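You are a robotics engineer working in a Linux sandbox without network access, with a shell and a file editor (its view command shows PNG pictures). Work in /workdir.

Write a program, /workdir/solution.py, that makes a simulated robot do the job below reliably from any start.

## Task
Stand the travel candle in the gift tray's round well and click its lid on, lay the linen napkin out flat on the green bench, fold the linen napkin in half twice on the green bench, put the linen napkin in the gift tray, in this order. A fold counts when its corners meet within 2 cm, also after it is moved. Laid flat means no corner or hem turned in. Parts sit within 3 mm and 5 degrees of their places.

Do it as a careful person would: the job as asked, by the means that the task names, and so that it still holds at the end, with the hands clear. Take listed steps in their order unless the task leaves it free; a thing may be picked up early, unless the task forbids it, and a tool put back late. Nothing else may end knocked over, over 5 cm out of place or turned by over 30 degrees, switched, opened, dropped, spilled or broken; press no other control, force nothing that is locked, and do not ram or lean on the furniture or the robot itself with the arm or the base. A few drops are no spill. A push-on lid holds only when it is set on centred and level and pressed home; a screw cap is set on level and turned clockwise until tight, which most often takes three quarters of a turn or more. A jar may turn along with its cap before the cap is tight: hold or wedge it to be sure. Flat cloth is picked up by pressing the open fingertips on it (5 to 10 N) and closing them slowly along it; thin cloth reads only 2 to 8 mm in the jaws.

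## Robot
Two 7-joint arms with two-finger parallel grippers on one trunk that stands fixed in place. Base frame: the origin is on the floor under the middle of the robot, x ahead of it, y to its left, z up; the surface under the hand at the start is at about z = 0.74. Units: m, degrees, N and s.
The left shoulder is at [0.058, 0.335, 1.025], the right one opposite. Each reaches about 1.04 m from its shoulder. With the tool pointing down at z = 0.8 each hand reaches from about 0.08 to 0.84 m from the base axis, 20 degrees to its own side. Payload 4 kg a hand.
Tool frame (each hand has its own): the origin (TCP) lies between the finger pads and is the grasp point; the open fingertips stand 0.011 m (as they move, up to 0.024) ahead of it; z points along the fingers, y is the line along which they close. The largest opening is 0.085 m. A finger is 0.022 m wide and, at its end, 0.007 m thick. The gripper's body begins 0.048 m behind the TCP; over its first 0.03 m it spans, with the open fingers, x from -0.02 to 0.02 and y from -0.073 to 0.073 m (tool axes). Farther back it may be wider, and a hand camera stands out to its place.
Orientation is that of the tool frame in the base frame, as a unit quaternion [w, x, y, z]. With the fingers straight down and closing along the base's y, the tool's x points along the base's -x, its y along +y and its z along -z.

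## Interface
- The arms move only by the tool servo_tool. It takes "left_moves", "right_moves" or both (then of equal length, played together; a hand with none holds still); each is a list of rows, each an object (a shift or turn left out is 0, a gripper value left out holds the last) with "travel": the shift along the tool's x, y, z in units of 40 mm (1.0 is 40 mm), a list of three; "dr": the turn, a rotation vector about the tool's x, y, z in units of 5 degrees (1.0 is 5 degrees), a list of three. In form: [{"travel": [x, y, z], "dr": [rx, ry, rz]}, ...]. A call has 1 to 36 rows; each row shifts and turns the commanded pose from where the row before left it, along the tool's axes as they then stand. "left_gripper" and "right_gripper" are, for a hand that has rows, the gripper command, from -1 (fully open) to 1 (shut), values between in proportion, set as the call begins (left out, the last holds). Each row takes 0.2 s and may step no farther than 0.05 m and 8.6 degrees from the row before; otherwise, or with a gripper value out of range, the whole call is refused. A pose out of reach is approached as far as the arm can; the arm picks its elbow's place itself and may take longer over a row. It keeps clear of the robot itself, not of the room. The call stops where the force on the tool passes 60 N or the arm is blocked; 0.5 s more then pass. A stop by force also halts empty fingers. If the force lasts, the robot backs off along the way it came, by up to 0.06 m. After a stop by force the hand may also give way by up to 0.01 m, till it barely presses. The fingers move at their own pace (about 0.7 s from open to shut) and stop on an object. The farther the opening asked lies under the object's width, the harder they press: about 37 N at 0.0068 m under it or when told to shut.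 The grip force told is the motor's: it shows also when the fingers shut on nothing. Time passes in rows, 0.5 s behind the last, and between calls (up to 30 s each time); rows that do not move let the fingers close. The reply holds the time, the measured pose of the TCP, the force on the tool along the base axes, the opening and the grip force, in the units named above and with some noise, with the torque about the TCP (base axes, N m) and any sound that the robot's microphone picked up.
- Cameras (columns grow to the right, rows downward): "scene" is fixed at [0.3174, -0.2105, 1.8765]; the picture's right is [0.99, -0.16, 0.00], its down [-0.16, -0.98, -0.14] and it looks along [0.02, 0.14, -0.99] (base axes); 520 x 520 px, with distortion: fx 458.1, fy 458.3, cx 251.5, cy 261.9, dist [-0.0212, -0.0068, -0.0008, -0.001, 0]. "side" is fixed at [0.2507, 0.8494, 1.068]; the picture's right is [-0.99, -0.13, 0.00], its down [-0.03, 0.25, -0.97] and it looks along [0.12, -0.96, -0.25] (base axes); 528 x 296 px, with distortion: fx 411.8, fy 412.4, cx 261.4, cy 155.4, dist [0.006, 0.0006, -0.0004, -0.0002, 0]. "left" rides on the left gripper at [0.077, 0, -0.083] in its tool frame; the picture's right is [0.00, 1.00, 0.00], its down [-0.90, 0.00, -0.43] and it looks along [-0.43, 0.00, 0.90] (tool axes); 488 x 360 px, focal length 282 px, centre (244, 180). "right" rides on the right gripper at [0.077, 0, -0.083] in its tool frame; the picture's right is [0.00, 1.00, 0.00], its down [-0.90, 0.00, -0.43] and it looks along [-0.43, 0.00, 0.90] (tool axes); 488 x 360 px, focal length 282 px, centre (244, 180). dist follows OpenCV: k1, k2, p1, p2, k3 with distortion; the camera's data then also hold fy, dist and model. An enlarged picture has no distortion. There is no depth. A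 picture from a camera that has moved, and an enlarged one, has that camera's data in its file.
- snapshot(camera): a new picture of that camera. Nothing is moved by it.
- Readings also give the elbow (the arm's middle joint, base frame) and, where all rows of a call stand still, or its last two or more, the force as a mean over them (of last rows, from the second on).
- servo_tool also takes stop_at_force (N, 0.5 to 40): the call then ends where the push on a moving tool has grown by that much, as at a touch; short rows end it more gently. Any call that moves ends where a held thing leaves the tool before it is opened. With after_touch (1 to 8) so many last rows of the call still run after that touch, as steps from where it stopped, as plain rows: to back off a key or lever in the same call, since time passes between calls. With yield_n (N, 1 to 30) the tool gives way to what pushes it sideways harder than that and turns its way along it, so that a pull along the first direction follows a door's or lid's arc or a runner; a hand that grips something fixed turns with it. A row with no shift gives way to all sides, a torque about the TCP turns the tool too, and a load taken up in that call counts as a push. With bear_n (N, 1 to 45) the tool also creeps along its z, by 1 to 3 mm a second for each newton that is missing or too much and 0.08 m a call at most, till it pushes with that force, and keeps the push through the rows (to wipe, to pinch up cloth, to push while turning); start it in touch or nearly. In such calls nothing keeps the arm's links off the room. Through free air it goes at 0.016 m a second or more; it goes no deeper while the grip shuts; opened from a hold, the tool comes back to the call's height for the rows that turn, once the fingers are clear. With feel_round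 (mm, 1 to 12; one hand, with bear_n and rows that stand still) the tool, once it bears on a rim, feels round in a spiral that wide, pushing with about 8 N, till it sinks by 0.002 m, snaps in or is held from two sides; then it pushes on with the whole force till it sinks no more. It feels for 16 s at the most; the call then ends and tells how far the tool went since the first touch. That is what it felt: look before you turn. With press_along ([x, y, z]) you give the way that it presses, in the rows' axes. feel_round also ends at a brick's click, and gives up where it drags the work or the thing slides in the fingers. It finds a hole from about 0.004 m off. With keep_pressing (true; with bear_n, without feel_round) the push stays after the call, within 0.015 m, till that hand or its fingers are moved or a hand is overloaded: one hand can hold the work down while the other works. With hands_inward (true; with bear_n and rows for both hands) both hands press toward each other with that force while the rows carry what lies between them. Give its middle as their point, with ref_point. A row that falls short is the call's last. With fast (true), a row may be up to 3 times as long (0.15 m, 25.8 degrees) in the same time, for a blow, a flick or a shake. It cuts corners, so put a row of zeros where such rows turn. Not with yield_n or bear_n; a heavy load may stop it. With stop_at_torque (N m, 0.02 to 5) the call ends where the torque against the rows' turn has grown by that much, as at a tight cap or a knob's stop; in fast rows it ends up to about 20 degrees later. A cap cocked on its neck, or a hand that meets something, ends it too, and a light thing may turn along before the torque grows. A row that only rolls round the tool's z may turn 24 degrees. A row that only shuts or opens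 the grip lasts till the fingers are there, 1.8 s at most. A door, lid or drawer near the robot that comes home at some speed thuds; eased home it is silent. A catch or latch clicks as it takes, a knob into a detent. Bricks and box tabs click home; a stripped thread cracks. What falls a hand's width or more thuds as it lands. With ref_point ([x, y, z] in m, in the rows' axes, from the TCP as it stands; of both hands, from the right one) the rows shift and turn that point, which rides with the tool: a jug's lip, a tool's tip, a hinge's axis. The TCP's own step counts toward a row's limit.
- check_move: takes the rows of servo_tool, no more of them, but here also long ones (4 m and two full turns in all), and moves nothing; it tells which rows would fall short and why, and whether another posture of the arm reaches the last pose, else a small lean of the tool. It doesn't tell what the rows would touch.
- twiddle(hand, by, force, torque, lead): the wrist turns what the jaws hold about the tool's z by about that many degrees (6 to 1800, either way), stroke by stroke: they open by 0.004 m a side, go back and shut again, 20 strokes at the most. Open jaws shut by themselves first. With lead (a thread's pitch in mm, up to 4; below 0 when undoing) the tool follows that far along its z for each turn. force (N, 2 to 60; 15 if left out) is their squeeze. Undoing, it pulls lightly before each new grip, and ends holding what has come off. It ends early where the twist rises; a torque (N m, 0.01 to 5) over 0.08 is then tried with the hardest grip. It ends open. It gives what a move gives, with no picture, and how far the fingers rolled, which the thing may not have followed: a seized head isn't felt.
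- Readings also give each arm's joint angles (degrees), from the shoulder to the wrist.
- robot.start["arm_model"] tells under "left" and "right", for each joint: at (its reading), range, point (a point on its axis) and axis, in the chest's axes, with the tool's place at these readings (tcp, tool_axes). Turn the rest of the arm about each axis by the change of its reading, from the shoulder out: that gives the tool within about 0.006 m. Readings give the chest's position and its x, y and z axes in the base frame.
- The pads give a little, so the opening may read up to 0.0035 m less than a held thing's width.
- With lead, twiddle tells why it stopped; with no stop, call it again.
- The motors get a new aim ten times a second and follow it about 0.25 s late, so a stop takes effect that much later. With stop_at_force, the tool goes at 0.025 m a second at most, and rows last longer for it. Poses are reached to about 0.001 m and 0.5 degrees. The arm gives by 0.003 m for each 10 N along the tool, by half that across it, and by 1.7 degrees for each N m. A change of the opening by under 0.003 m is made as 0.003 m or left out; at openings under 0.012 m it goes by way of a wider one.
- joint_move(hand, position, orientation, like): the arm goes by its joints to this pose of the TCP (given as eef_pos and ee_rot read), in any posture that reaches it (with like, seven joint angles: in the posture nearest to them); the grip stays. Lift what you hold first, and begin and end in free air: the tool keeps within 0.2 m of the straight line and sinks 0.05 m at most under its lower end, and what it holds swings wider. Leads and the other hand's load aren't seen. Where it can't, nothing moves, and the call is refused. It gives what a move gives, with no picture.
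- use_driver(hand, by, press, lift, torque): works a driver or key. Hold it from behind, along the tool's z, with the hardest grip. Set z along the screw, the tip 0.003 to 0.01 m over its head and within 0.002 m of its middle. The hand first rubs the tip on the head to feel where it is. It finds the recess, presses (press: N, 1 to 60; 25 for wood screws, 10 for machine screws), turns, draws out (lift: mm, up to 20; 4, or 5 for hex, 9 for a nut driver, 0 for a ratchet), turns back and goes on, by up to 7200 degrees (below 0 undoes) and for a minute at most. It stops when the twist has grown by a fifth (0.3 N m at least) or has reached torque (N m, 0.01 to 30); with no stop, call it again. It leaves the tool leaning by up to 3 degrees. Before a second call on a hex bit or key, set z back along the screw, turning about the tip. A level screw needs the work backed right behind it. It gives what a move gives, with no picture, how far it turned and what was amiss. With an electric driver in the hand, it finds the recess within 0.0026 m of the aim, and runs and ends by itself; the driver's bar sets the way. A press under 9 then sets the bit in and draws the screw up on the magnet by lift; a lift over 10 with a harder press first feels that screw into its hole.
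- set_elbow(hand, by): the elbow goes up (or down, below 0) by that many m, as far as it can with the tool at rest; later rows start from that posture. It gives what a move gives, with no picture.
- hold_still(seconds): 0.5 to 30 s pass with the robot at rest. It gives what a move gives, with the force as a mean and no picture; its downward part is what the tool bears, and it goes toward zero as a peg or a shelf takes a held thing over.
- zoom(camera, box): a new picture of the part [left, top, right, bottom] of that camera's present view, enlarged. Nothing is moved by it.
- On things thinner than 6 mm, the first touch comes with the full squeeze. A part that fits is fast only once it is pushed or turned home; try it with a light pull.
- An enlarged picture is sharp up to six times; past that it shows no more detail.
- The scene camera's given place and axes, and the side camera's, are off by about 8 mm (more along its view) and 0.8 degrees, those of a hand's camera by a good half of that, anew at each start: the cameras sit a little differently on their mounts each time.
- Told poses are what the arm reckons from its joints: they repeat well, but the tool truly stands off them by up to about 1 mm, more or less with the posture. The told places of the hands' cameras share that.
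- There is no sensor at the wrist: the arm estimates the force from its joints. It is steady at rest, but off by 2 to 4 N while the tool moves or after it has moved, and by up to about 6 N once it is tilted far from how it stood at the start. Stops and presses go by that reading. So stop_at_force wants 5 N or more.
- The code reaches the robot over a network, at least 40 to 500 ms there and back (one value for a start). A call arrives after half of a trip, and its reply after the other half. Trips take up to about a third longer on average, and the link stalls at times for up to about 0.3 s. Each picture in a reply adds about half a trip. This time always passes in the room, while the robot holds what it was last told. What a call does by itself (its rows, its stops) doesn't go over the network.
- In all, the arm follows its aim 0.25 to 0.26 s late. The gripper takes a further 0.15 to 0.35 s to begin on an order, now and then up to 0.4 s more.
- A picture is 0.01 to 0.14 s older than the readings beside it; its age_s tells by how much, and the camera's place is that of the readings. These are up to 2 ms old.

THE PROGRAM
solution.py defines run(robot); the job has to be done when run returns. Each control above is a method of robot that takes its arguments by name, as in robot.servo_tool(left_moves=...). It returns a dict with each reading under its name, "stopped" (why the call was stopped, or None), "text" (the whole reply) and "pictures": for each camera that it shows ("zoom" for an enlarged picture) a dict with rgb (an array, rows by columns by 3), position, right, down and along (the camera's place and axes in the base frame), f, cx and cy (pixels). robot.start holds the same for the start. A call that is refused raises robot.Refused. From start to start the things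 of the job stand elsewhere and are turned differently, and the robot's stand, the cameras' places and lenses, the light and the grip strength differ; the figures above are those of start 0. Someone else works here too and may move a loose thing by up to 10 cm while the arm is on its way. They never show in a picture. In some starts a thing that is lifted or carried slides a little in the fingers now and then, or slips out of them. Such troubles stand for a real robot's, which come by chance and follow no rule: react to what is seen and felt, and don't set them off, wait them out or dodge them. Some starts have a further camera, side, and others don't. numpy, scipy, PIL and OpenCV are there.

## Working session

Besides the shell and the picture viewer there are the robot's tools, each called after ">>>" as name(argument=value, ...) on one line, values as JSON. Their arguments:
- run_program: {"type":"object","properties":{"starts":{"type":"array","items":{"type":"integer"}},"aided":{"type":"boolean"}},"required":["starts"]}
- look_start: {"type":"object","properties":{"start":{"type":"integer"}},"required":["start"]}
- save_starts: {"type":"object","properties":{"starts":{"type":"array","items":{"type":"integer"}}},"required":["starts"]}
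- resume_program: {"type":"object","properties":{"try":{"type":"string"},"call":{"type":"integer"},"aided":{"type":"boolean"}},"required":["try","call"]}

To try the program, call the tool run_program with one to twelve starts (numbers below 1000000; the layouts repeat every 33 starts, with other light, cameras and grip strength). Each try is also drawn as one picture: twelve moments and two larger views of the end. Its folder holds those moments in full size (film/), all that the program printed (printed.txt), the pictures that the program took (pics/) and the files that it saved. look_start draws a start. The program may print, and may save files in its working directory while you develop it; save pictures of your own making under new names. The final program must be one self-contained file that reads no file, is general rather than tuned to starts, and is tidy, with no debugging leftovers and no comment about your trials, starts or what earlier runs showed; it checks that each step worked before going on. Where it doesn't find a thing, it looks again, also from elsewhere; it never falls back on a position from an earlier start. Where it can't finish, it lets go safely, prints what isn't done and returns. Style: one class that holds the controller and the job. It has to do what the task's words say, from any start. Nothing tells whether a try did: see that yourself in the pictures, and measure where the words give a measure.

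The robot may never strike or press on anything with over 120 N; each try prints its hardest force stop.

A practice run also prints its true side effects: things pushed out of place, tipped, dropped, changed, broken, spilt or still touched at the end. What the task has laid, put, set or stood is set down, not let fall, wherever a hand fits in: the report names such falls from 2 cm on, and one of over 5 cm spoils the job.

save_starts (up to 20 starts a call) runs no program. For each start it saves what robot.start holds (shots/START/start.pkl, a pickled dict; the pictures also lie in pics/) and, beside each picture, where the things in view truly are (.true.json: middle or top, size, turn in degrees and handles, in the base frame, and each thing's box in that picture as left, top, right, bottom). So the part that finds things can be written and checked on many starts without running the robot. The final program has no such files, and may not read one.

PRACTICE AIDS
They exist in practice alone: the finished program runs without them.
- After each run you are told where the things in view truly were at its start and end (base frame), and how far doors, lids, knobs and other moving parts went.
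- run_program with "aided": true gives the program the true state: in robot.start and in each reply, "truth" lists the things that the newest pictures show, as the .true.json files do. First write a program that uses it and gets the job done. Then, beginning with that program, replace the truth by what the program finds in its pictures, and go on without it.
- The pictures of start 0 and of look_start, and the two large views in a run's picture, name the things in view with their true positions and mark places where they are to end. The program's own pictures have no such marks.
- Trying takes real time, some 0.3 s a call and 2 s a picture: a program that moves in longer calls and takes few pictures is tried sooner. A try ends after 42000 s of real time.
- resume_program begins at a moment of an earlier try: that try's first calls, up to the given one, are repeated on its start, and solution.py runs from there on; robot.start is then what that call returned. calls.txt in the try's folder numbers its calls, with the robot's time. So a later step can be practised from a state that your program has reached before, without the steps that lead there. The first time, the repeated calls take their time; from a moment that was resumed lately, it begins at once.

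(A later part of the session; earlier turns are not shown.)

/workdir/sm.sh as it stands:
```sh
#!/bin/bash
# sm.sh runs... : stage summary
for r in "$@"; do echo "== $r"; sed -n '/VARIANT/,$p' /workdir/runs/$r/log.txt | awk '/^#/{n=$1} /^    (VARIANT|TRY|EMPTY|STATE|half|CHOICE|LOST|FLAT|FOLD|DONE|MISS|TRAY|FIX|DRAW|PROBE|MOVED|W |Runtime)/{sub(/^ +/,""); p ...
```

```bash
cd /workdir; sed -i 's/(VARIANT|TRY|/(VARIANT|IRON|FLIP|LOOSE|TRY|/' sm.sh; ./sm.sh $(ls runs | grep ^014)
```

```text
== 014_start10
VARIANT 0 .024 1.1 1
 #97 [135,221] h73 a0.020 .21 top69 [108,120,18]  C (0,F) W .0025 .0095 half .1061 
 #116 [161,267] h84 a0.027 .24 top50 [133,119,147] C (0,F) W .0105 .0 EMPTY 
 #132 [150,270] h63 a0.026 .25 top52 [132,115] C (0,F) W .0107 .0032 half .0858 
 #156 [159,268] h68 a0.029 .26 top53 [35,126,127] C (0,F) W .0035 .0125 half .0969 
 #176 [159,270] h67 a0.026 .25 top42 [42,150,82] C (0,F) W .0025 .0015 half .1239 
 #196 [144,298] h70 a0.029 .26 top58 [109,66,143,48] C (0,T) W .0 .0035 EMPTY 
 #210 [139,299] h58 a0.028 .26 top59 [111,63,139,54] C (0,F) W .0065 .0027 half .1306 
 #230 [233,272] h37 a0.055 .5 top40 C (-1,T) W .0035 .0025 LOST 
 #253 [216,418] h149 a0.050 .47 top33 C (1,F) W .0032 .006 half .1044 
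 #276 [290,301] h68 a0.068 .62 top35 C (1,F) W .0025 .0015 half .1261 
 #299 [298,319] h48 a0.081 .73 top28 
== 014_start11
VARIANT 1 .024 1.1 1
 #84 [159,237] h51 a0.029 .27 top67 [112,138,27]  C (0,F) W .0029 .0041 half .1303 
 #104 [262,274] h104 a0.052 .46 top50 [47] C (-1,F) W .0049 .0023 half .1249 
 #127 [272,325] h38 a0.072 .64 top36 C (1,F) W .0023 .0023 half .1611 
 #150 [336,341] h17 a0.110 .98 top9 DRAW -1 
 #162 [338,343] h13 a0.113 .98 top7 IRON right .0125 
 #173 [339,342] h12 a0.113 .98 top7 FLAT W scoop .0023 .0032 
 #200 [170,352] h22 a0.055 .5 top31 [28,30] LOOSE 0 FOLDS 1 W scoop .0017 
 #226 [184,276] h92 a0.037 .34 top37 [22,42,31]  W .0035 
 #245 [142,329] h55 a0.033 .31 top47 [141,64,63] C (0,F) W .0032 .0 EMPTY 
 #259 [140,316] h56 a0.033 .31 top41 [140,59,68] C (0,F) W .0067 .0035 half .1091 
 #279 [149,301] h66 a0.032 .3 top45 [57,52] C (0,F) W .002 .0043 half .1303 
 #299 [233,329] h85 a0.050 .45 top26 [97] C (0,T) W .0023 .0035 half .1895 
 #319 [261,343] h130 a0.060 .53 top37 [134] C (-1,F) W .0023 .0023 half .1564 
 #342 [334,341] h17 a0.107 .94 top18 DRAW 1 
 #354 [338,342] h11 a0.111 .98 top12 IRON right .0106 IRON left .011 
 #370 [338,341] h9 a0.111 .99 top11 
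== 014_start12
VARIANT 0 .03 1.1 1
 #95 [172,213] h86 a0.025 .21 top64 [126,119,27]  C (0,F) W .0025 .0025 half .111 
 #115 [284,285] h53 a0.067 .6 top42 C (-1,T) W .0025 .0025 half .1539 
 #137 [330,341] h12 a0.108 .96 top16 DRAW 1 
 #149 [334,338] h10 a0.110 .99 top8 IRON right .0101 
 #160 [335,338] h12 a0.110 .99 top7 FLAT W .0019 .0019 
 #174 [171,339] h7 a0.056 .52 top10 [3,6] LOOSE 1 FOLDS 1 W scoop .0025 
 #201 [172,177] h20 a0.027 .26 top46 [39,41,49,5,31,29] LOOSE 0 FOLDS 2 W scoop .0065 
 #233 TRAY [175,262] h62 a0.035 .4 top49 [33,17] False [0.16,.1151] W .0028 
 #254 [145,304] h67 a0.033 .32 top46 [69,49]  C (0,T) W .0025 .0019 half .1008 
 #274 [187,322] h61 a0.044 .4 top35 [141,111] C (0,T) W .0025 .0019 half .2313 
 #298 [192,379] h128 a0.042 .39 top38 [128,51,92] C (0,F) W .0019 .0028 half .1286 
 #318 [285,333] h27 a0.090 .81 top24 DRAW -1 
 #330 [286,338] h22 a0.092 .83 top23 IRON right .0619 IRON right .059 IRON right .0553 IRON right .0562 IRON left .0548 IRON left .0549 IRON left .0557 IRON left .0557 
 #370 [290,337] h16 a0.094 .84 top18 
== 014_start13
VARIANT 0 .024 1.3 0
 #79 [160,225] h72 a0.023 .21 top60 [111,113,16]  C (0,F) W .0035 .0021 half .1089 
 #98 [286,346] h41 a0.088 .79 top39 C (-1,T) W .0024 .0028 half .159 
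 #121 [323,342] h18 a0.102 .91 top20 C (-1,F) W .0028 .0024 half .1653 LOST 
 #146 [165,413] h111 a0.038 .36 top34 [135] C (0,F) W .0032 .0073 half .1803 
 #170 [235,361] h125 a0.037 .36 top41 [39] C (0,F) W .0032 .0035 half .1232 
 #190 [285,307] h95 a0.064 .58 top30 C (-1,F) W .0035 .0024 half .1138 
 #212 [280,354] h43 a0.081 .73 top20 C (-1,F) W .0024 .0028 LOST 
 #236 [126,402] h65 a0.033 .32 top49 [79,135] C (0,F) W .0032 .0032 half .1673 
 #256 [148,424] h105 a0.034 .32 top33 [46] C (0,F) W .0021 .0018 LOST 
 #280 [165,386] h77 a0.041 .39 top34 [73] C (0,F) W .0035 .0021 half .1214 
 #300 [183,390] h99 a0.044 .4 top38 [23] 
== 014_start14
VARIANT 1 .024 1.1 0
 #97 [153,245] h43 a0.027 .26 top69 [111,128,28]  C (0,F) W .0016 .0043 half .1014 
 #122 [243,246] h141 a0.033 .34 top55 [39] C (0,F) W .0019 .0019 half .0726 
 #142 [211,266] h63 a0.038 .35 top51 [146] C (0,F) W .0073 .0032 LOST 
 #165 [148,359] h102 a0.035 .34 top35 [111,134,145] C (0,T) W .0032 .0027 half .0771 
 #185 [237,269] h43 a0.053 .5 top29 [116,134] C (-1,T) W .0035 .0019 half .1104 
 #207 [263,302] h65 a0.068 .62 top33 C (1,F) W .0019 .0027 half .1641 
 #230 [325,334] h26 a0.104 .94 top32 DRAW -1 
 #242 [336,338] h10 a0.110 1.0 top9 IRON left .0102 
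 #253 [334,341] h11 a0.110 1.0 top8 FLAT W scoop .0 .0041 
 #274 [329,335] h10 a0.106 .95 top10  
== 014_start15
VARIANT 1 .03 1.1 0
 #85 [155,201] h45 a0.022 .22 top65 [121,140,77]  C (0,F) W .0036 .0024 half .1448 
 #105 [262,310] h125 a0.061 .54 top55 [101] C (-1,T) W .0031 .0024 half .1033 
 #128 [316,323] h54 a0.088 .79 top28 C (-1,F) W .0024 .0031 half .1531 
 #151 [332,340] h15 a0.107 .96 top17 DRAW 1 
 #163 [338,339] h5 a0.112 1.0 top5 FLAT W scoop .0017 .0019 
 #191 [173,339] h13 a0.055 .5 top17 [4,23] LOOSE 1 FOLDS 1 W scoop .0031 
 #218 [176,277] h83 a0.034 .32 top41 [56,35,23]  W .0053 
 #237 [189,348] h44 a0.053 .49 top34 [55,120] C (1,F) W .0019 .0024 half .1446 
 #260 [311,311] h140 a0.062 .57 top34 C (1,F) W .0036 .0019 half .1384 
 #283 [290,333] h130 a0.065 .59 top29 C (-1,T) W .0024 .0024 LOST 
 #307 [167,370] h75 a0.041 .39 top38 [143,62] C (0,F) W .0024 .0024 half .2011 
 #327 [238,378] h127 a0.054 .48 top31 [61] C (-1,F) W .0029 .0019 half .1308 
 #350 [316,335] h48 a0.093 .83 top30 C (-1,F) W .0031 .0024 half .1622 
 #374 [325,340] h37 a0.101 .9 top17 
== 014_start16
VARIANT 1 .024 1.3 0
 #129 [159,218] h75 a0.025 .22 top71 [103,118,34]  C (0,F) W .0027 .0024 half .1359 
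 #149 [269,291] h86 a0.059 .53 top32 [62] C (-1,F) W .0068 .0024 half .1144 
 #172 [262,309] h33 a0.072 .65 top29 C (1,F) W .002 .0024 half .1553 
 #195 [328,339] h24 a0.103 .93 top17 C (-1,T) W .002 .0024 half .1575 
 #218 [332,338] h33 a0.103 .92 top20 C (1,T) W .002 .0024 half .1558 
 #241 [331,341] h19 a0.107 .95 top18 DRAW -1 
 #253 [340,341] h11 a0.113 1.0 top5 IRON right .0113 
 #264 [340,340] h12 a0.113 1.0 top5 FLAT W scoop .002 .0024 
 #291 [161,341] h12 a0.052 .48 top24 [40,59] LOOSE 1 FOLDS 1 W scoop .0015 
 #317 [197,241] h74 a0.032 .3 top35 [21,40,27]  
== 014_start17
VARIANT 1 .03 1.3 1
 #111 [214,248] h96 a0.032 .3 top72 [131,93]  C (0,F) W .0015 .0033 half .089 
 #131 [293,329] h92 a0.077 .7 top42 C (-1,T) W .0021 .0021 half .1566 
 #153 [317,341] h17 a0.103 .93 top17 DRAW 1 
 #165 [336,341] h9 a0.111 1.0 top8 FLAT W scoop .0015 .0012 
 #193 [174,339] h14 a0.054 .5 top17 [23,92] LOOSE 1 FOLDS 1 W scoop .0015 
 #220 [194,261] h81 a0.037 .35 top36 [60,51,89]  W .0015 
 #239 [188,429] h141 a0.046 .45 top34 [82] C (0,T) W .0021 .0021 half .0813 
 #259 [280,285] h78 a0.059 .53 top32 [123,84] C (-1,T) W .0027 .0021 half .1121 
 #282 [306,337] h76 a0.091 .82 top27 C (1,T) W .0021 .0045 half .1632 
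 #304 [324,340] h26 a0.101 .9 top27 C (-1,F) W .0024 .0021 half .1351 
 #326 [333,335] h40 a0.103 .91 top23 C (1,T) W .0021 .0021 half .1524 
 #349 [329,340] h20 a0.108 .96 top12 DRAW -1 
 #361 [337,339] h20 a0.111 .99 top8 
== 014_start18
VARIANT 0 .03 1.3 0
 #99 [165,242] h73 a0.026 .24 top61 [103,123,25]  C (0,F) W .0026 .0043 half .1245 
 #124 [234,257] h109 a0.038 .36 top51 [19] C (0,F) W .0033 .0023 half .0868 
 #144 [221,287] h57 a0.054 .48 top38 [100] C (-1,F) W .0026 .0026 half .1386 
 #167 [297,308] h45 a0.079 .72 top35 C (1,T) W .0033 .0026 half .1242 
 #190 [285,322] h15 a0.087 .79 top22 C (-1,F) W .004 .0033 half .143 
 #212 [325,336] h21 a0.101 .9 top23 C (1,T) W .0036 .0023 half .1608 
 #235 [325,340] h10 a0.106 .93 top16 DRAW -1 
 #247 [339,340] h9 a0.112 .98 top7 FLAT W .0026 .0023 
 #261 [173,341] h8 a0.056 .51 top13 [4,2] LOOSE 1 FOLDS 1 W scoop .0023 
 #288 [174,178] h22 a0.028 .25 top34 [34,34,26,2,27,26] LOOSE 0 FOLDS 2 W scoop .0059 
 #316 [175,178] h22 a0.027 .26 top34 [29,31,21,2,26,26] LOOSE 0 FOLDS 2 W scoop .005 
 #348 TRAY [177,240] h64 a0.032 .41 top33 [19,5] False [0.16,.114] 
== 014_start19
VARIANT 0 .027 1.1 0
 #79 [174,239] h58 a0.031 .27 top76 [122,125,39]  C (0,F) W .0024 .0024 half .1274 
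 #99 [246,280] h92 a0.050 .44 top52 [80] C (0,T) W .0024 .0085 half .1039 
 #119 [251,272] h35 a0.063 .56 top39 C (-1,T) W .002 .0024 half .1067 
 #141 [290,334] h60 a0.084 .76 top27 C (-1,F) W .002 .002 half .1519 
 #163 [330,341] h31 a0.104 .93 top16 C (-1,F) W .0024 .0027 half .1513 
 #186 [330,337] h44 a0.100 .88 top28 C (1,T) W .002 .0024 half .1524 
 #209 [335,338] h17 a0.110 .99 top11 DRAW -1 
 #221 [339,342] h18 a0.112 1.0 top8 IRON right .0088 IRON right .0176 
 #236 [339,342] h18 a0.113 1.0 top8 C (1,T) FLIP 0 W .002 .0017 half .157 
 #259 [303,341] h18 a0.099 .89 top39 DRAW 1 
 #271 [305,340] h13 a0.101 .91 top36 IRON right .0384 IRON right .0394 IRON right .0347 IRON right .0344 IRON left .0343 IRON left .0353 IRON left .0348 IRON left .0365 
 #311 [340,341] h10 a0.112 1.0 top11 FLAT W .0024 .0024 
 #325 [172,341] h7 a0.057 .53 top15 [18,9] LOOSE 1 FOLDS 1 W scoop .0075 
 #351 [195,240] h78 a0.033 .31 top29 [28,22,42]  
== 014_start20
VARIANT 1 .027 1.1 1
 #111 [180,263] h74 a0.031 .28 top64 [110,49]  C (0,F) W .0022 .0037 half .1008 
 #131 [213,264] h49 a0.043 .39 top47 [38] C (0,T) W .0022 .0019 half .0951 
 #151 [257,299] h75 a0.059 .52 top38 [118] C (-1,T) W .0033 .0044 half .1273 
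 #173 [280,313] h44 a0.075 .67 top31 C (-1,F) W .0022 .0033 half .129 
 #196 [330,336] h25 a0.103 .92 top16 C (-1,F) W .0033 .0033 half .1495 
 #219 [330,340] h35 a0.100 .89 top30 C (1,T) W .0033 .003 half .1566 
 #242 [335,339] h22 a0.110 .99 top10 DRAW -1 
 #254 [338,341] h16 a0.111 .98 top8 IRON right .0092 IRON left .0162 
 #270 [338,340] h16 a0.111 .98 top8 FLAT W scoop .0037 .0044 
 #297 [264,337] h97 a0.063 .57 top31  
== 014_start21
VARIANT 0 .024 1.3 1
 #97 [186,247] h68 a0.030 .28 top70 [121,50]  C (0,F) W .0024 .0024 half .1122 
 #117 [279,294] h125 a0.055 .51 top49 [148] C (-1,F) W .0045 .0024 half .1064 
 #140 [277,306] h49 a0.065 .59 top32 C (1,T) W .0024 .0039 half .1373 
 #163 [331,334] h15 a0.106 .95 top27 DRAW -1 
 #175 [336,338] h10 a0.110 .99 top9 IRON left .0091 IRON left .0103 
 #190 [337,338] h11 a0.110 .99 top9 FLAT W .0024 .0024 
 #204 [175,336] h10 a0.055 .5 top16 [4,2] LOOSE 1 FOLDS 1 W scoop .0024 
 #230 [185,283] h93 a0.038 .36 top28 [4,20,24]  W .0045 
 #249 [191,299] h88 a0.042 .4 top49 [147,14] C (0,T) W .0021 .0021 half .0922 
 #268 [239,320] h58 a0.067 .61 top33 C (-1,T) W .0021 .0021 half .154 
 #290 [329,331] h46 a0.098 .87 top21 C (1,T) W .0024 .0021 half .1568 
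 #313 [333,337] h18 a0.109 .98 top15 DRAW -1 
 #325 [336,338] h7 a0.111 1.0 top11 FLAT W .0024 .0024 
 #339 [172,337] h17 a0.055 .5 top24 [3,7] LOOSE 0 FOLDS 1 W scoop .0015 
 #365 [195,280] h88 a0.038 .36 top31 [7,31,24]  
```

```bash
cd /workdir; ls; wc -l src/*.py; cat src/e_job.py
```

```text
an1.py
an2.py
an3.py
an4.py
an5.py
an6.py
build.sh
cal005.pkl
ch.py
cl.sh
cv.py
ds
ds.py
f3.py
fake.py
h.py
heaps.py
lg.sh
lib.py
mont.py
mv.py
old
pics
pl.py
pn.py
rl.py
runs
shots
sm.sh
sn.py
solution.py
src
st.py
start0
state.py
t1.py
t2.py
tr.py
v
   156 src/a_head.py
   220 src/b_see.py
   152 src/c_cloth.py
   306 src/d_job.py
    70 src/dev.py
   457 src/e_job.py
   127 src/x_cloth1.py
   143 src/x_cloth2.py
   113 src/x_cloth3.py
    90 src/x_cloth4.py
    95 src/x_cloth5.py
    25 src/x_cloth6.py
    22 src/x_cloth7.py
    32 src/x_e1.py
    28 src/x_exp.py
    11 src/x_run.py
     3 src/x_state.py
  2050 total

    # ------------------------------------------------------------------- handling the cloth

    def tips(self, hand):
        """The middle of the fingertips, with its height counted from the bench."""
        p = self.at(hand)
        return p[:3] + axes(p)[:, 2] * tip_ahead(self.width(hand)) - [0, 0, BENCH]

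    def has_cloth(self, hand):
        return 0.0005 < self.width(hand) < 0.02

    def park(self, hand):
        self.go({hand: pose((0.36, SIDE[hand] * 0.42), 1.0, SIDE[hand] * 200)})

    def off_tray(self, points):
        """How far points of the bench lie from the tray."""
        local = (points[..., :2] - self.tray) @ np.array([self.tray_axis, turned(self.tray_axis, 90)]).T
        return (np.abs(local) - TRAY_SIZE / 2).max(-1)

    def compartment(self):
        return self.tray + COMPARTMENT_OFFSET * self.tray_axis

    def workplace(self):
        """The middle of the place for the spread napkin: beside the tray, where both hands reach."""
        return np.array([max(self.front + 0.205, 0.525), max(self.tray[1] + TRAY_SIZE[1] / 2 + 0.225, 0.0)])

    def see_napkin(self):
        """The napkin on the bench, seen from two sides."""
        def find(views, middle, span, cell):
            points = grid_around(middle, span, cell, BENCH + 0.002)
            return find_napkin(views, points, self.off_tray(points) > 0.012)

        for _ in range(5):
            middle = self.napkin
            both = {h: reaching(h, middle + [0, SIDE[h] * 0.13], 1.06, SIDE[h] * 265) for h in HANDS}
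            if length(middle - SHOULDER['right'][:2]) < 0.78 and middle[1] < 0.22 and self.try_go(both, WIDEST):
                views = [self.look(hand) for hand in HANDS]
            else:
                views = []
                self.park('right')
                for aside in (0.1, -0.1):
                    self.go({'left': reaching('left', middle + [-0.03, aside], 1.07, 180, lean=(10, 0))}, WIDEST)
                    views.append(self.look('left'))
            note('SEE')
            found = find(views, middle, 0.4, 0.0015) or self.survey(lambda view: find([view], view['at'], 0.6, CELL))
            if found is None:
                break
            self.napkin = frame(found['outline']).mean(0)
            if length(self.napkin - middle) < (0.15 if found['whole'] else 0.03):
                self.report('STATE', found['outline'])
                return found
        raise RuntimeError('the napkin is not found')

    def pinch(self, grips, opening=PINCH, force=8):
        """Pinches up the cloth from each hand's pose, and tells whether every hand has it; else lets it go."""
        if self.try_go({hand: shifted(p, z=0.04) for hand, p in grips.items()}, opening):
            self.move({hand: shifted(p, z=0.006) for hand, p in grips.items()}, 0.02)
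            self.move(grips, 0.006)
            self.hold(grips, 6, bear_n=force)
            self.hold(grips, 2, bear_n=force, width=0)
            self.hold(grips)
            note('W', *(self.width(h) for h in grips))
            if all(self.has_cloth(hand) for hand in grips):
                return True
        note('EMPTY')
        self.release(grips, opening)
        return False

    def release(self, hands, opening=PINCH):
        self.hold(hands, width=opening)
        self.move({hand: lifted(hand, self.at(hand)) for hand in hands})

    def stroke(self, shifts, **options):
        """Shifts the hands over the bench while their fingertips press on it."""
        self.move({hand: shifted(self.at(hand), xy) for hand, xy in shifts.items()}, 0.006, rows=4, bear_n=6, **options)

    def stance(self, hands):
        """How the cloth is held: x, y and height of the middle between the hands, the heading of the line from
        the right hand to the left (a single hand's yaw), and half their distance."""
        first, last = self.tips(hands[0]), self.tips(hands[-1])
        angle = 90 + wrap(heading(first - last) - 90) if len(hands) > 1 else self.at(hands[0])[3]
        return np.array([*(first + last) / 2, angle, length((first - last)[:2]) / 2])

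    def sweep(self, hands, stances, step=0.03, **options):
        """Takes the hands that hold the cloth through the stances, and tells whether they all still have it."""
        stances = [self.stance(hands), *map(np.array, stances)]
        steps = np.vstack([np.linspace(a, b, 7)[1:] for a, b in zip(stances, stances[1:])])
        paths = {}
        for hand in hands:
            side, yaw = SIDE[hand], self.at(hand)[3]
            yaws = side * np.clip(side * (yaw + steps[:, 3] - stances[0][3]), min(side * yaw, 50), max(side * yaw, 290))
            splays = np.interp(steps[:, 4], [0.065, 0.1], [7, 0]) * (len(hands) - 1)
            paths[hand] = [touching(hand, s[:2] + side * s[4] * toward(s[3]), yaw, s[2], -side * splay * toward(s[3]))
                           for s, yaw, splay in zip(steps, yaws, splays)]
        self.move(paths, step, **options)
        return all(self.has_cloth(hand) for hand in hands)

    # ------------------------------------------------------------------ spreading the napkin

    def pinches(self, hand, outline, point, angle, opening):
        """The ways to pinch near a point of the outline, as (cost, pose); angle is the yaw that suits best."""
        ways = []
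        for turn in np.arange(0, 180, 22.5):
            spot, off = pinch_spot(outline, point, toward(angle + turn + 90), opening)
            for yaw in angle + turn + np.arange(-540, 361, 180):
                p = pinching(hand, spot, yaw, opening)
                later = SIDE[hand] * (yaw + 90 - angle)
                if 30 < SIDE[hand] * yaw < 295 and length(p[4:]) < 45 and self.off_tray(spot) > opening / 2 + 0.02:
                    ways.append((off + 0.025 * abs(math.sin(math.radians(turn))) + length(p[4:]) / 2500
                                 + max(abs(later - 170) - 120, 0) / 2000, p))
        return ways

    def choose_grips(self, napkin, opening, missed):
        """The poses for the next pinch; the way along x that lays the napkin down without turning it over, or 0
        for a heap; and whether both hands take the edge that trailed last."""
        outline = napkin['outline']
        trailing = (outline[:, 0] * self.laid).max() - outline[:, 0] * self.laid
        pairs = [(score - 0.5 * sum(length(v['at'] - m) < 0.06 for v in (a, b) for m in missed), a, b)
                 for score, a, b in ranked_pairs(napkin, trailing, self.weights)]
        pairs = sorted(pairs, key=lambda pair: -pair[0])[:10]
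        best, choice = pairs[0][0] - 2.2 if pairs else 0, None
        for score, a, b in pairs:
            for ends, way in (((a, b), -1), ((b, a), 1)):
                angle = 90 + wrap(heading(ends[0]['at'] - ends[1]['at']) - 90)
                merit = score - (abs(angle - 90) / 170) ** 2
                if abs(angle - 90) > 105 or merit - 0.7 < best:
                    continue
                ways = [[(cost, p, arm_balls(h, p)) for cost, p in self.pinches(h, outline, v['at'], angle, opening)]
                        for h, v in zip(HANDS, ends)]
                for (cost, p, balls), (other_cost, q, others) in itertools.product(*ways):
                    worth = merit - 10 * (cost + other_cost)
                    if worth > best and length((p - q)[:2]) > 0.145 and gap(balls, others) > 0.012:
                        best, choice = worth, ({'left': p, 'right': q}, way if area(outline) > 0.05 else 0,
                                               trailing[[a['index'], b['index']]].min() > 0.12)
        note('CHOICE', pairs[0][0] if pairs else 0, best, choice and choice[1:])
        if choice:
            return choice
        single = [(cost - 0.05 * v['square'] + 0.05 * sum(length(v['at'] - m) < 0.06 for m in missed), hand, p)
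                  for v in vertices(outline) for hand in HANDS
                  for cost, p in self.pinches(hand, outline, v['at'], 90, opening)]
        if not single:
            raise RuntimeError('the napkin lies out of reach')
        _, hand, p = min(single, key=lambda way: way[0])
        return {hand: p}, 0, False

    def trail_out(self, hands, way):
        """Lifts the pinched napkin, stretches it between the hands and lays it down by drawing it along x.

        Gives half the distance between the hands, or None where a hand loses the cloth.
        """
        (x, y), now = self.workplace(), self.stance(hands)
        angle, half = 90 if len(hands) > 1 else now[3], max(now[4] - 0.006, 0)
        near, rise = max(x - 0.26, 0.28), 0.16 if self.off_tray(now) > 0 else 0.38
        if not self.sweep(hands, [(*now[:2], rise, now[3], half), (x + 0.04 if way < 0 else near, y, 0.38, angle, half)], 0.04):
            return None
        if len(hands) > 1:
            now = self.stance(hands)
            if not self.sweep(hands, [(*now[:4], 0.24)], 0.002 if now[4] > 0.12 else 0.003, stop_at_force=5):
                return None
            half = self.stance(hands)[4] - 0.003
            note('half', half)
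        y += max(half - 0.165, 0)
        neat = way and half < 0.175
        way, height = way if neat else 1, 0.325 if neat and half > WHOLE_HEM else 0.41
        end = x + (0.14 * way + 0.02 if neat else 0.2 if len(hands) > 1 else 0.25)
        start = end + 0.39 if way < 0 else near
        path = [(start, height), (start + 0.12 * way, min(height - 0.04, 0.33)), (end - 0.02 * way, 0.033), (end + 0.01 * way, 0.025)]
        path = [(at, y, z, angle, half) for at, z in path]
        if not (self.sweep(hands, path[:1], 0.035) and self.sweep(hands, path[1:])):
            return None
        self.sweep(hands, [(end, y, 0.002 if neat else 0.012, angle, half)], 0.006)
        if neat:
            self.hold(hands, 4, bear_n=6)
            self.stroke(dict.fromkeys(hands, (0.012 * way, 0)), width=PINCH)
            self.stroke({hand: (0.018 * way, SIDE[hand] * 0.004) for hand in hands})
        self.held = [self.tips(hand)[:2] - [0.02 * way, 0] for hand in hands]
        self.release(hands)
        self.napkin, self.laid = np.array([x + 0.02 + 0.02 * way, y]), way
        return half

    def lay_anew(self, hands, way):
        """Lays the pinched napkin out, with one hand if the other loses it; gives half the hands' distance."""
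        hands = list(hands)
        while hands:
            half = self.trail_out(hands, way if len(hands) > 1 else 0)
            if half is not None:
                return half
            note('LOST')
            for hand in [h for h in hands if not self.has_cloth(h)]:
                hands.remove(hand)
                self.release([hand])
                self.park(hand)
        self.laid = 0
        return 0

    def draw(self, outline, way):
        """Draws the napkin a little along x by two corners, which rolls out what is tucked under behind."""
        box = frame(outline)
        corners = box[[0, 1]] if way < 0 else box[[3, 2]]
        spots = [pinch_spot(outline, c + 0.033 * unit(box.mean(0) - c), toward(0), 0.008)[0] for c in corners]
        shift = np.clip(self.front + 0.022 - outline[:, 0].min(), 0.06 * way, 0.06 if way > 0 else -0.012)
        ends = {hand: touching(hand, spot + [max(shift, 0), 0], SIDE[hand] * 265, 0.004) for hand, spot in zip(HANDS, spots)}
        self.go({hand: shifted(p, (-max(shift, 0), 0), 0.03) for hand, p in ends.items()}, 0)
        self.move({hand: shifted(p, (-max(shift, 0), 0)) for hand, p in ends.items()}, 0.009)
        self.hold(HANDS, 6, bear_n=6)
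        self.stroke({hand: (shift, SIDE[hand] * 0.004) for hand in HANDS})
        self.move({hand: lifted(hand, self.at(hand)) for hand in HANDS})
        self.napkin, self.laid = box.mean(0) + [shift, 0], way

    def iron(self, outline):
        """Strokes outward just over the places where the square is not full, which turns back what stands up."""
        middle = frame(outline).mean(0)
        for rim, edge in sorted(flaws(outline), key=lambda flaw: flaw[0][1]):
            hand = HANDS[int(rim[1] < min(middle[1], 0.15))]
            other, out = HANDS[hand == 'left'], unit(rim - edge)
            start, end = 2 * edge - rim - 0.018 * out, rim - 0.011 * out
            if self.off_tray(end) < 0.02:
                continue
            if SIDE[other] * (self.at(other)[1] - middle[1]) < 0.28:
                self.move({other: [lifted(other, self.at(other)),
                                   reaching(other, (0.45, middle[1] + SIDE[other] * 0.3), 1.0, self.at(other)[3])]})
            path = [touching(hand, xy, SIDE[hand] * 265, z) for xy, z in ((start, 0.035), (start, 0.005), (end, 0.005))]
            note('IRON', hand, length(rim - edge))
            self.move({hand: [pose(self.at(hand), max(self.at(hand)[2], path[0][2]), path[0][3], self.at(hand)[4:]), path[0]]}, width=0)
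            self.move({hand: path[1:]}, 0.009)
            self.hold([hand], 4, bear_n=5)
            self.move({hand: shifted(self.at(hand), z=0.04)})

    def spread_napkin(self, napkin):
        """Works the napkin open till it lies as a square, and gives it as it is then seen."""
        missed, touches, before, flipped = [], 0, 0, False
        while self.now['time_s'] < PATIENCE:
            outline = napkin['outline']
            short, long = sides(frame(outline))
            if is_folded(outline, 0) and hollow(outline) < (0.008, 0.0095, 0.013)[touches]:
                return napkin
            if touches == 2 and self.now['time_s'] > 560 and short > 0.325 and hollow(outline) < 0.03:
                return napkin
            nearly = short > 0.275 and long > 0.325 and area(outline) > 0.93 * short * long
            if nearly and touches == 0:
                note('DRAW', -(self.laid or 1))
                self.draw(outline, -(self.laid or 1))
                touches = 1
            elif nearly and touches == 1:
                self.iron(outline)
                touches = 2
            else:
                opening = PINCH + 0.008 * min(len(missed), 2)
                if area(outline) < 0.075 and self.weights == (0, 0):
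                    self.weights = (2, 5)
                stalled = self.held if not nearly and abs(area(outline) - before) < 0.004 else []
                grips, way, trailed = self.choose_grips(napkin, opening, missed + 2 * stalled)
                flipped = nearly and not flipped
                note('FLIP' if flipped else 'LAY', len(stalled))
                for hand in set(HANDS) - set(grips):
                    self.park(hand)
                if self.pinch(grips, opening):
                    missed, half = [], self.lay_anew(grips, -way if flipped else way)
                    self.weights = (0, 0) if way and half > WHOLE_HEM else (-4, 5) if way and trailed else (2, 5)
                    touches, before = 0, area(outline)
                else:
                    missed, touches = missed + [p[:2] for p in grips.values()], 0
            napkin = self.see_napkin()
        raise RuntimeError('the napkin does not come to lie flat')

    # --------------------------------------------------------------- folding and packing it

    def yaw_for(self, hand, angle):
        """The yaw, angle or its opposite, that has the camera outward or ahead."""
        return min(angle + np.arange(-540, 541, 180), key=lambda yaw: abs(SIDE[hand] * yaw - 210))

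    def fold_by_middle(self, outline):
        """Pinches the ends of the middle line, lifts it till both halves hang free, and lays it down toward the
        robot. The hems touch down at a shallow slope, so that they trail and don't turn under."""
        box = frame(outline)
        ends = [box[[0, 3]].mean(0), box[[1, 2]].mean(0)]
        across = heading(ends[0] - ends[1])
        if not self.pinch({hand: pinching(hand, end - SIDE[hand] * 0.012 * toward(across), self.yaw_for(hand, across), PINCH)
                           for hand, end in zip(HANDS, ends)}):
            return
        now, drop = self.stance(HANDS), NAPKIN_SIDE / 2 - 0.021
        x, y, half = max(self.front + 0.055, 0.42), max(self.workplace()[1], 0.02), now[4] - 0.002
        path = [(x + back, y, z, 90, half) for back, z in (
            (0.33, drop + 0.03), (0.31, drop + 0.01), (0.16, drop - 0.016), (0.025, 0.018), (0, 0.004))]
        done = self.sweep(HANDS, [(*now[:2], drop + 0.03, now[3], half), path[0]], 0.025)
        if done:
            self.hold(HANDS, 2)
            done = self.sweep(HANDS, path[1:], 0.025)
        if not done:
            self.lay_anew(HANDS, 0)
            return
        self.release(HANDS)
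        self.napkin = np.array([x + 0.06, y])

    def scoop(self, edges, out, layers):
        """In each hand one finger holds the cloth down while the other pushes its edge up against it."""
        opening, hands = self.bite + 0.009, list(edges)
        grips = {hand: pinching(hand, edge + (opening / 2 - self.bite) * out, self.yaw_for(hand, heading(out) + 90), opening,
                                -self.tilt * layers * out) for hand, edge in edges.items()}
        self.go({hand: shifted(p, z=0.04) for hand, p in grips.items()}, opening)
        self.move({hand: shifted(p, z=0.012) for hand, p in grips.items()}, 0.02)
        self.move({hand: shifted(p, z=0.001) for hand, p in grips.items()}, 0.005)
        self.hold(hands, 7, bear_n=8)
        self.look(hands[0])
        for width in [*np.arange(opening - 0.008, 0.014, -0.007), 0]:
            shift = (max(width, 0.008) - opening) / 2 * out
            self.move({hand: shifted(self.at(hand), p[:2] + shift - self.at(hand)[:2]) for hand, p in grips.items()},
                      rows=2, bear_n=8, width=width)
        self.hold(hands)
        for hand in hands:
            self.look(hand)
        note('W scoop', *(self.width(hand) for hand in hands))
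        return all(self.has_cloth(hand) for hand in hands)

    def unscoop(self, hands, out):
        """Sets the scooped edge down and lets it go; the inner finger then combs it flat."""
        self.hold(hands, 5, bear_n=5)
        self.look(hands[0])
        self.move({hand: shifted(self.at(hand), (0.018 - self.width(hand)) / 2 * out) for hand in hands}, rows=2, bear_n=5, width=0.018)
        self.look(hands[0])
        self.move({hand: [shifted(self.at(hand), s * out, z) for s, z in ((0, 0.005), (0.012, 0.005))] for hand in hands}, 0.004)
        self.move({hand: lifted(hand, self.at(hand)) for hand in hands})

    def fold_over(self, outline, places, way, layers):
        """Scoops up the hem that faces away from the way, at each hand's place along it, and lays it on the far hem."""
        box, hands = frame(outline), list(places)
        a, b = min(zip(box, np.roll(box, -1, 0)), key=lambda side: (side[0] + side[1]) @ way)
        out = turned(unit(b - a), -90)
        line = [(a + b) / 2 + place * unit(a - b) for place in places.values()]
        span = np.ptp(box @ out)
        edges, ends = ([outline[np.linalg.norm(outline - p + far * out, axis=1).argmin()] for p in line] for far in (0, span))
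        if not self.scoop(dict(zip(hands, edges)), out, layers):
            self.release(hands, 0.02)
            return
        now, end = self.stance(hands), np.mean(ends, 0) + (self.bite - 0.001) * out
        path = [(*(now[:2] + t * (end - now[:2])), z, *now[3:])
                for t, z in ((0.08, 0.04), (0.35, 0.1), (0.6, 0.1), (0.92, 0.035), (1, 0.008))]
        self.sweep(hands, path[:3], 0.025)
        self.look(hands[0])
        self.sweep(hands, path[3:], 0.02)
        self.unscoop(hands, -out)
        self.napkin = box.mean(0) - span / 4 * out

    def fold_once(self, outline):
        if self.classic:
            self.fold_over(outline, {'left': 0.125, 'right': -0.125}, toward(0), 1)
        else:
            self.fold_by_middle(outline)

    def fold_again(self, outline):
        self.park('right')
        self.fold_over(outline, {'left': 0.015}, toward(-90), 2)

    def look_into_tray(self, middle):
        self.go({'right': reaching('right', middle - [0.03, 0], 1.0, -180, lean=(10, 0))}, WIDEST)
        return self.look('right')

    def unfold(self, outline, floor=BENCH):
        """Pinches the top layer of the folded napkin at the corner where the hems meet, and lays it out anew."""
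        corner, out = frame(outline)[2], toward(-45)
        spot = pinch_spot(outline, corner - 0.04 * out, out, PINCH)[0]
        self.park('left')
        if self.pinch({'right': shifted(pinching('right', spot, -135, PINCH), z=floor - BENCH + 0.002)}):
            self.lay_anew(['right'], 0)
            return True
        return False

    def put_in_tray(self, outline):
        """Lays the folded napkin into the tray by its hems, and tells whether it then lies there neatly."""
        self.park('left')
        self.locate_tray()
        middle, way = self.compartment(), turned(self.tray_axis, 90)
        way, box = -np.sign(way[1]) * way, frame(outline)
        empty = self.look_into_tray(middle)
        a, b = max(zip(box, np.roll(box, -1, 0)), key=lambda side: (side[0] + side[1]) @ way)
        out, edge = turned(unit(b - a), -90), outline[np.linalg.norm(outline - (a + b) / 2, axis=1).argmin()]
        if not self.scoop({'right': edge}, out, 4):
            self.release(['right'], 0.02)
            return False
        now, turn, ahead = self.stance(['right']), wrap(heading(way) - heading(out)), NAPKIN_SIDE / 4 - self.bite - 0.003
        yaw, centre = now[3], box.mean(0)
        if self.hang:
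            path = [(*(now[:2] - s * out), z, yaw, 0) for s, z in ((0.01, 0.05), (0.06, 0.12), (0.12, 0.16), (0.13, 0.2))]
            path += [(*(middle + s * way), z, yaw + turn, 0) for s, z in (
                (-0.075, 0.2), (-0.07, 0.165), (-0.015, 0.118), (0.035, 0.06), (ahead, 0.013))]
            parts = (path[:4], path[4:6], path[6:])
        else:
            gate = middle - 0.19 * way
            path = [(*(centre + (gate - centre) * t + (ahead + 0.02) * turned(out, turn * min(1.5 * t, 1))), 0.055,
                     yaw + turn * min(1.5 * t, 1), 0) for t in np.linspace(0.1, 1, 7)]
            path += [(*(middle + s * way), z, yaw + turn, 0)
                     for s, z in ((-0.06, 0.055), (0, 0.028), (ahead - 0.01, 0.014), (ahead, 0.013))]
            parts = (path[:7], path[7:8], path[8:])
        for part in parts:
            held = self.sweep(['right'], part, 0.018)
            self.look('right')
            if not held:
                break
        if held:
            self.unscoop(['right'], way)
        else:
            self.release(['right'])
        self.napkin = (centre + self.tips('right')[:2]) / 2
        for again in range(4):
            outline = find_newcomer(empty, self.look_into_tray(middle), grid_around(middle, 0.16, 0.001, TRAY_FLOOR + 0.005))
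            if outline is None:
                break
            local = (outline - middle) @ np.array([way, self.tray_axis]).T
            good = np.abs(local).max() < COMPARTMENT_SIDE / 2 and is_folded(outline, 2)
            self.report('TRAY', outline, good, np.abs(local).max(0), middle)
            if good and not again and not self.repeat or self.now['time_s'] > PATIENCE - 200:
                return True
            if self.unfold(outline[np.abs(local).max(1) < 0.1], TRAY_FLOOR):
                break
        return False

    def pack_napkin(self):
        """Spreads the napkin, folds it twice and puts it in the tray; whatever comes out untidy is done anew."""
        self.napkin, folds = self.workplace() + [0.1, 0.3], 0
        while self.now['time_s'] < PATIENCE + 200:
            napkin = self.see_napkin()
            done = next((n for n in (folds, folds - 1) if n > 0 and is_folded(napkin['outline'], n)), 0)
            if folds and np.abs(sides(frame(napkin['outline'])) - NAPKIN_SIDE / np.array([2, folds])).max() < 0.035:
                note('LOOSE', done)
                done = folds
            note('FOLDS', done)
            if folds and not done and not self.laid:
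                if self.now['time_s'] > PATIENCE - 200:
                    return
                self.unfold(napkin['outline'])
                napkin = self.see_napkin()
            folds = done
            if folds == 0:
                napkin = self.spread_napkin(napkin)
                note('FLAT ')
            self.laid, self.weights = 0, (2, 5)
            if folds < 2:
                (self.fold_again if folds else self.fold_once)(napkin['outline'])
                folds += 1
            elif self.put_in_tray(napkin['outline']):
                return
        raise RuntimeError('the napkin does not come to lie neatly folded in the tray')

    def report(self, tag, outline, *more):
        t = self.robot.thing('linen napkin')
        c = np.array(t['own_corners']) if t else np.zeros((4, 3))
        g = [length(c[i] - c[j]) for i, j in itertools.combinations(range(4), 2)]
        note(tag, np.round(sides(frame(outline)) * 1e3).astype(int), 'h%.0f' % (hollow(outline) * 1e3), 'a%.3f' % area(outline),
             t and t['lies_open'], t and 'top%.0f' % (t['top_z'] * 1e3 - 740),
             np.array([v * 1e3 for v in g if v < 0.15 and t and t['lies_open'] < 0.56]).round().astype(int), *more[:2])
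        if tag == 'TRAY':
            view = self.look('right')
            for box in (frame(outline), more[2] + [[0.11, 0.11], [0.03, 0.03]]):
                uv = project(view, np.column_stack([box, np.full(len(box), 0.75)]))
                lo, hi = np.clip(uv.min(0) - 8, 0, None), np.minimum(uv.max(0) + 8, (488, 360))
                with contextlib.suppress(self.robot.Refused):
                    self.robot.zoom(camera='right', box=[int(v) for v in (*lo, *hi)])
```

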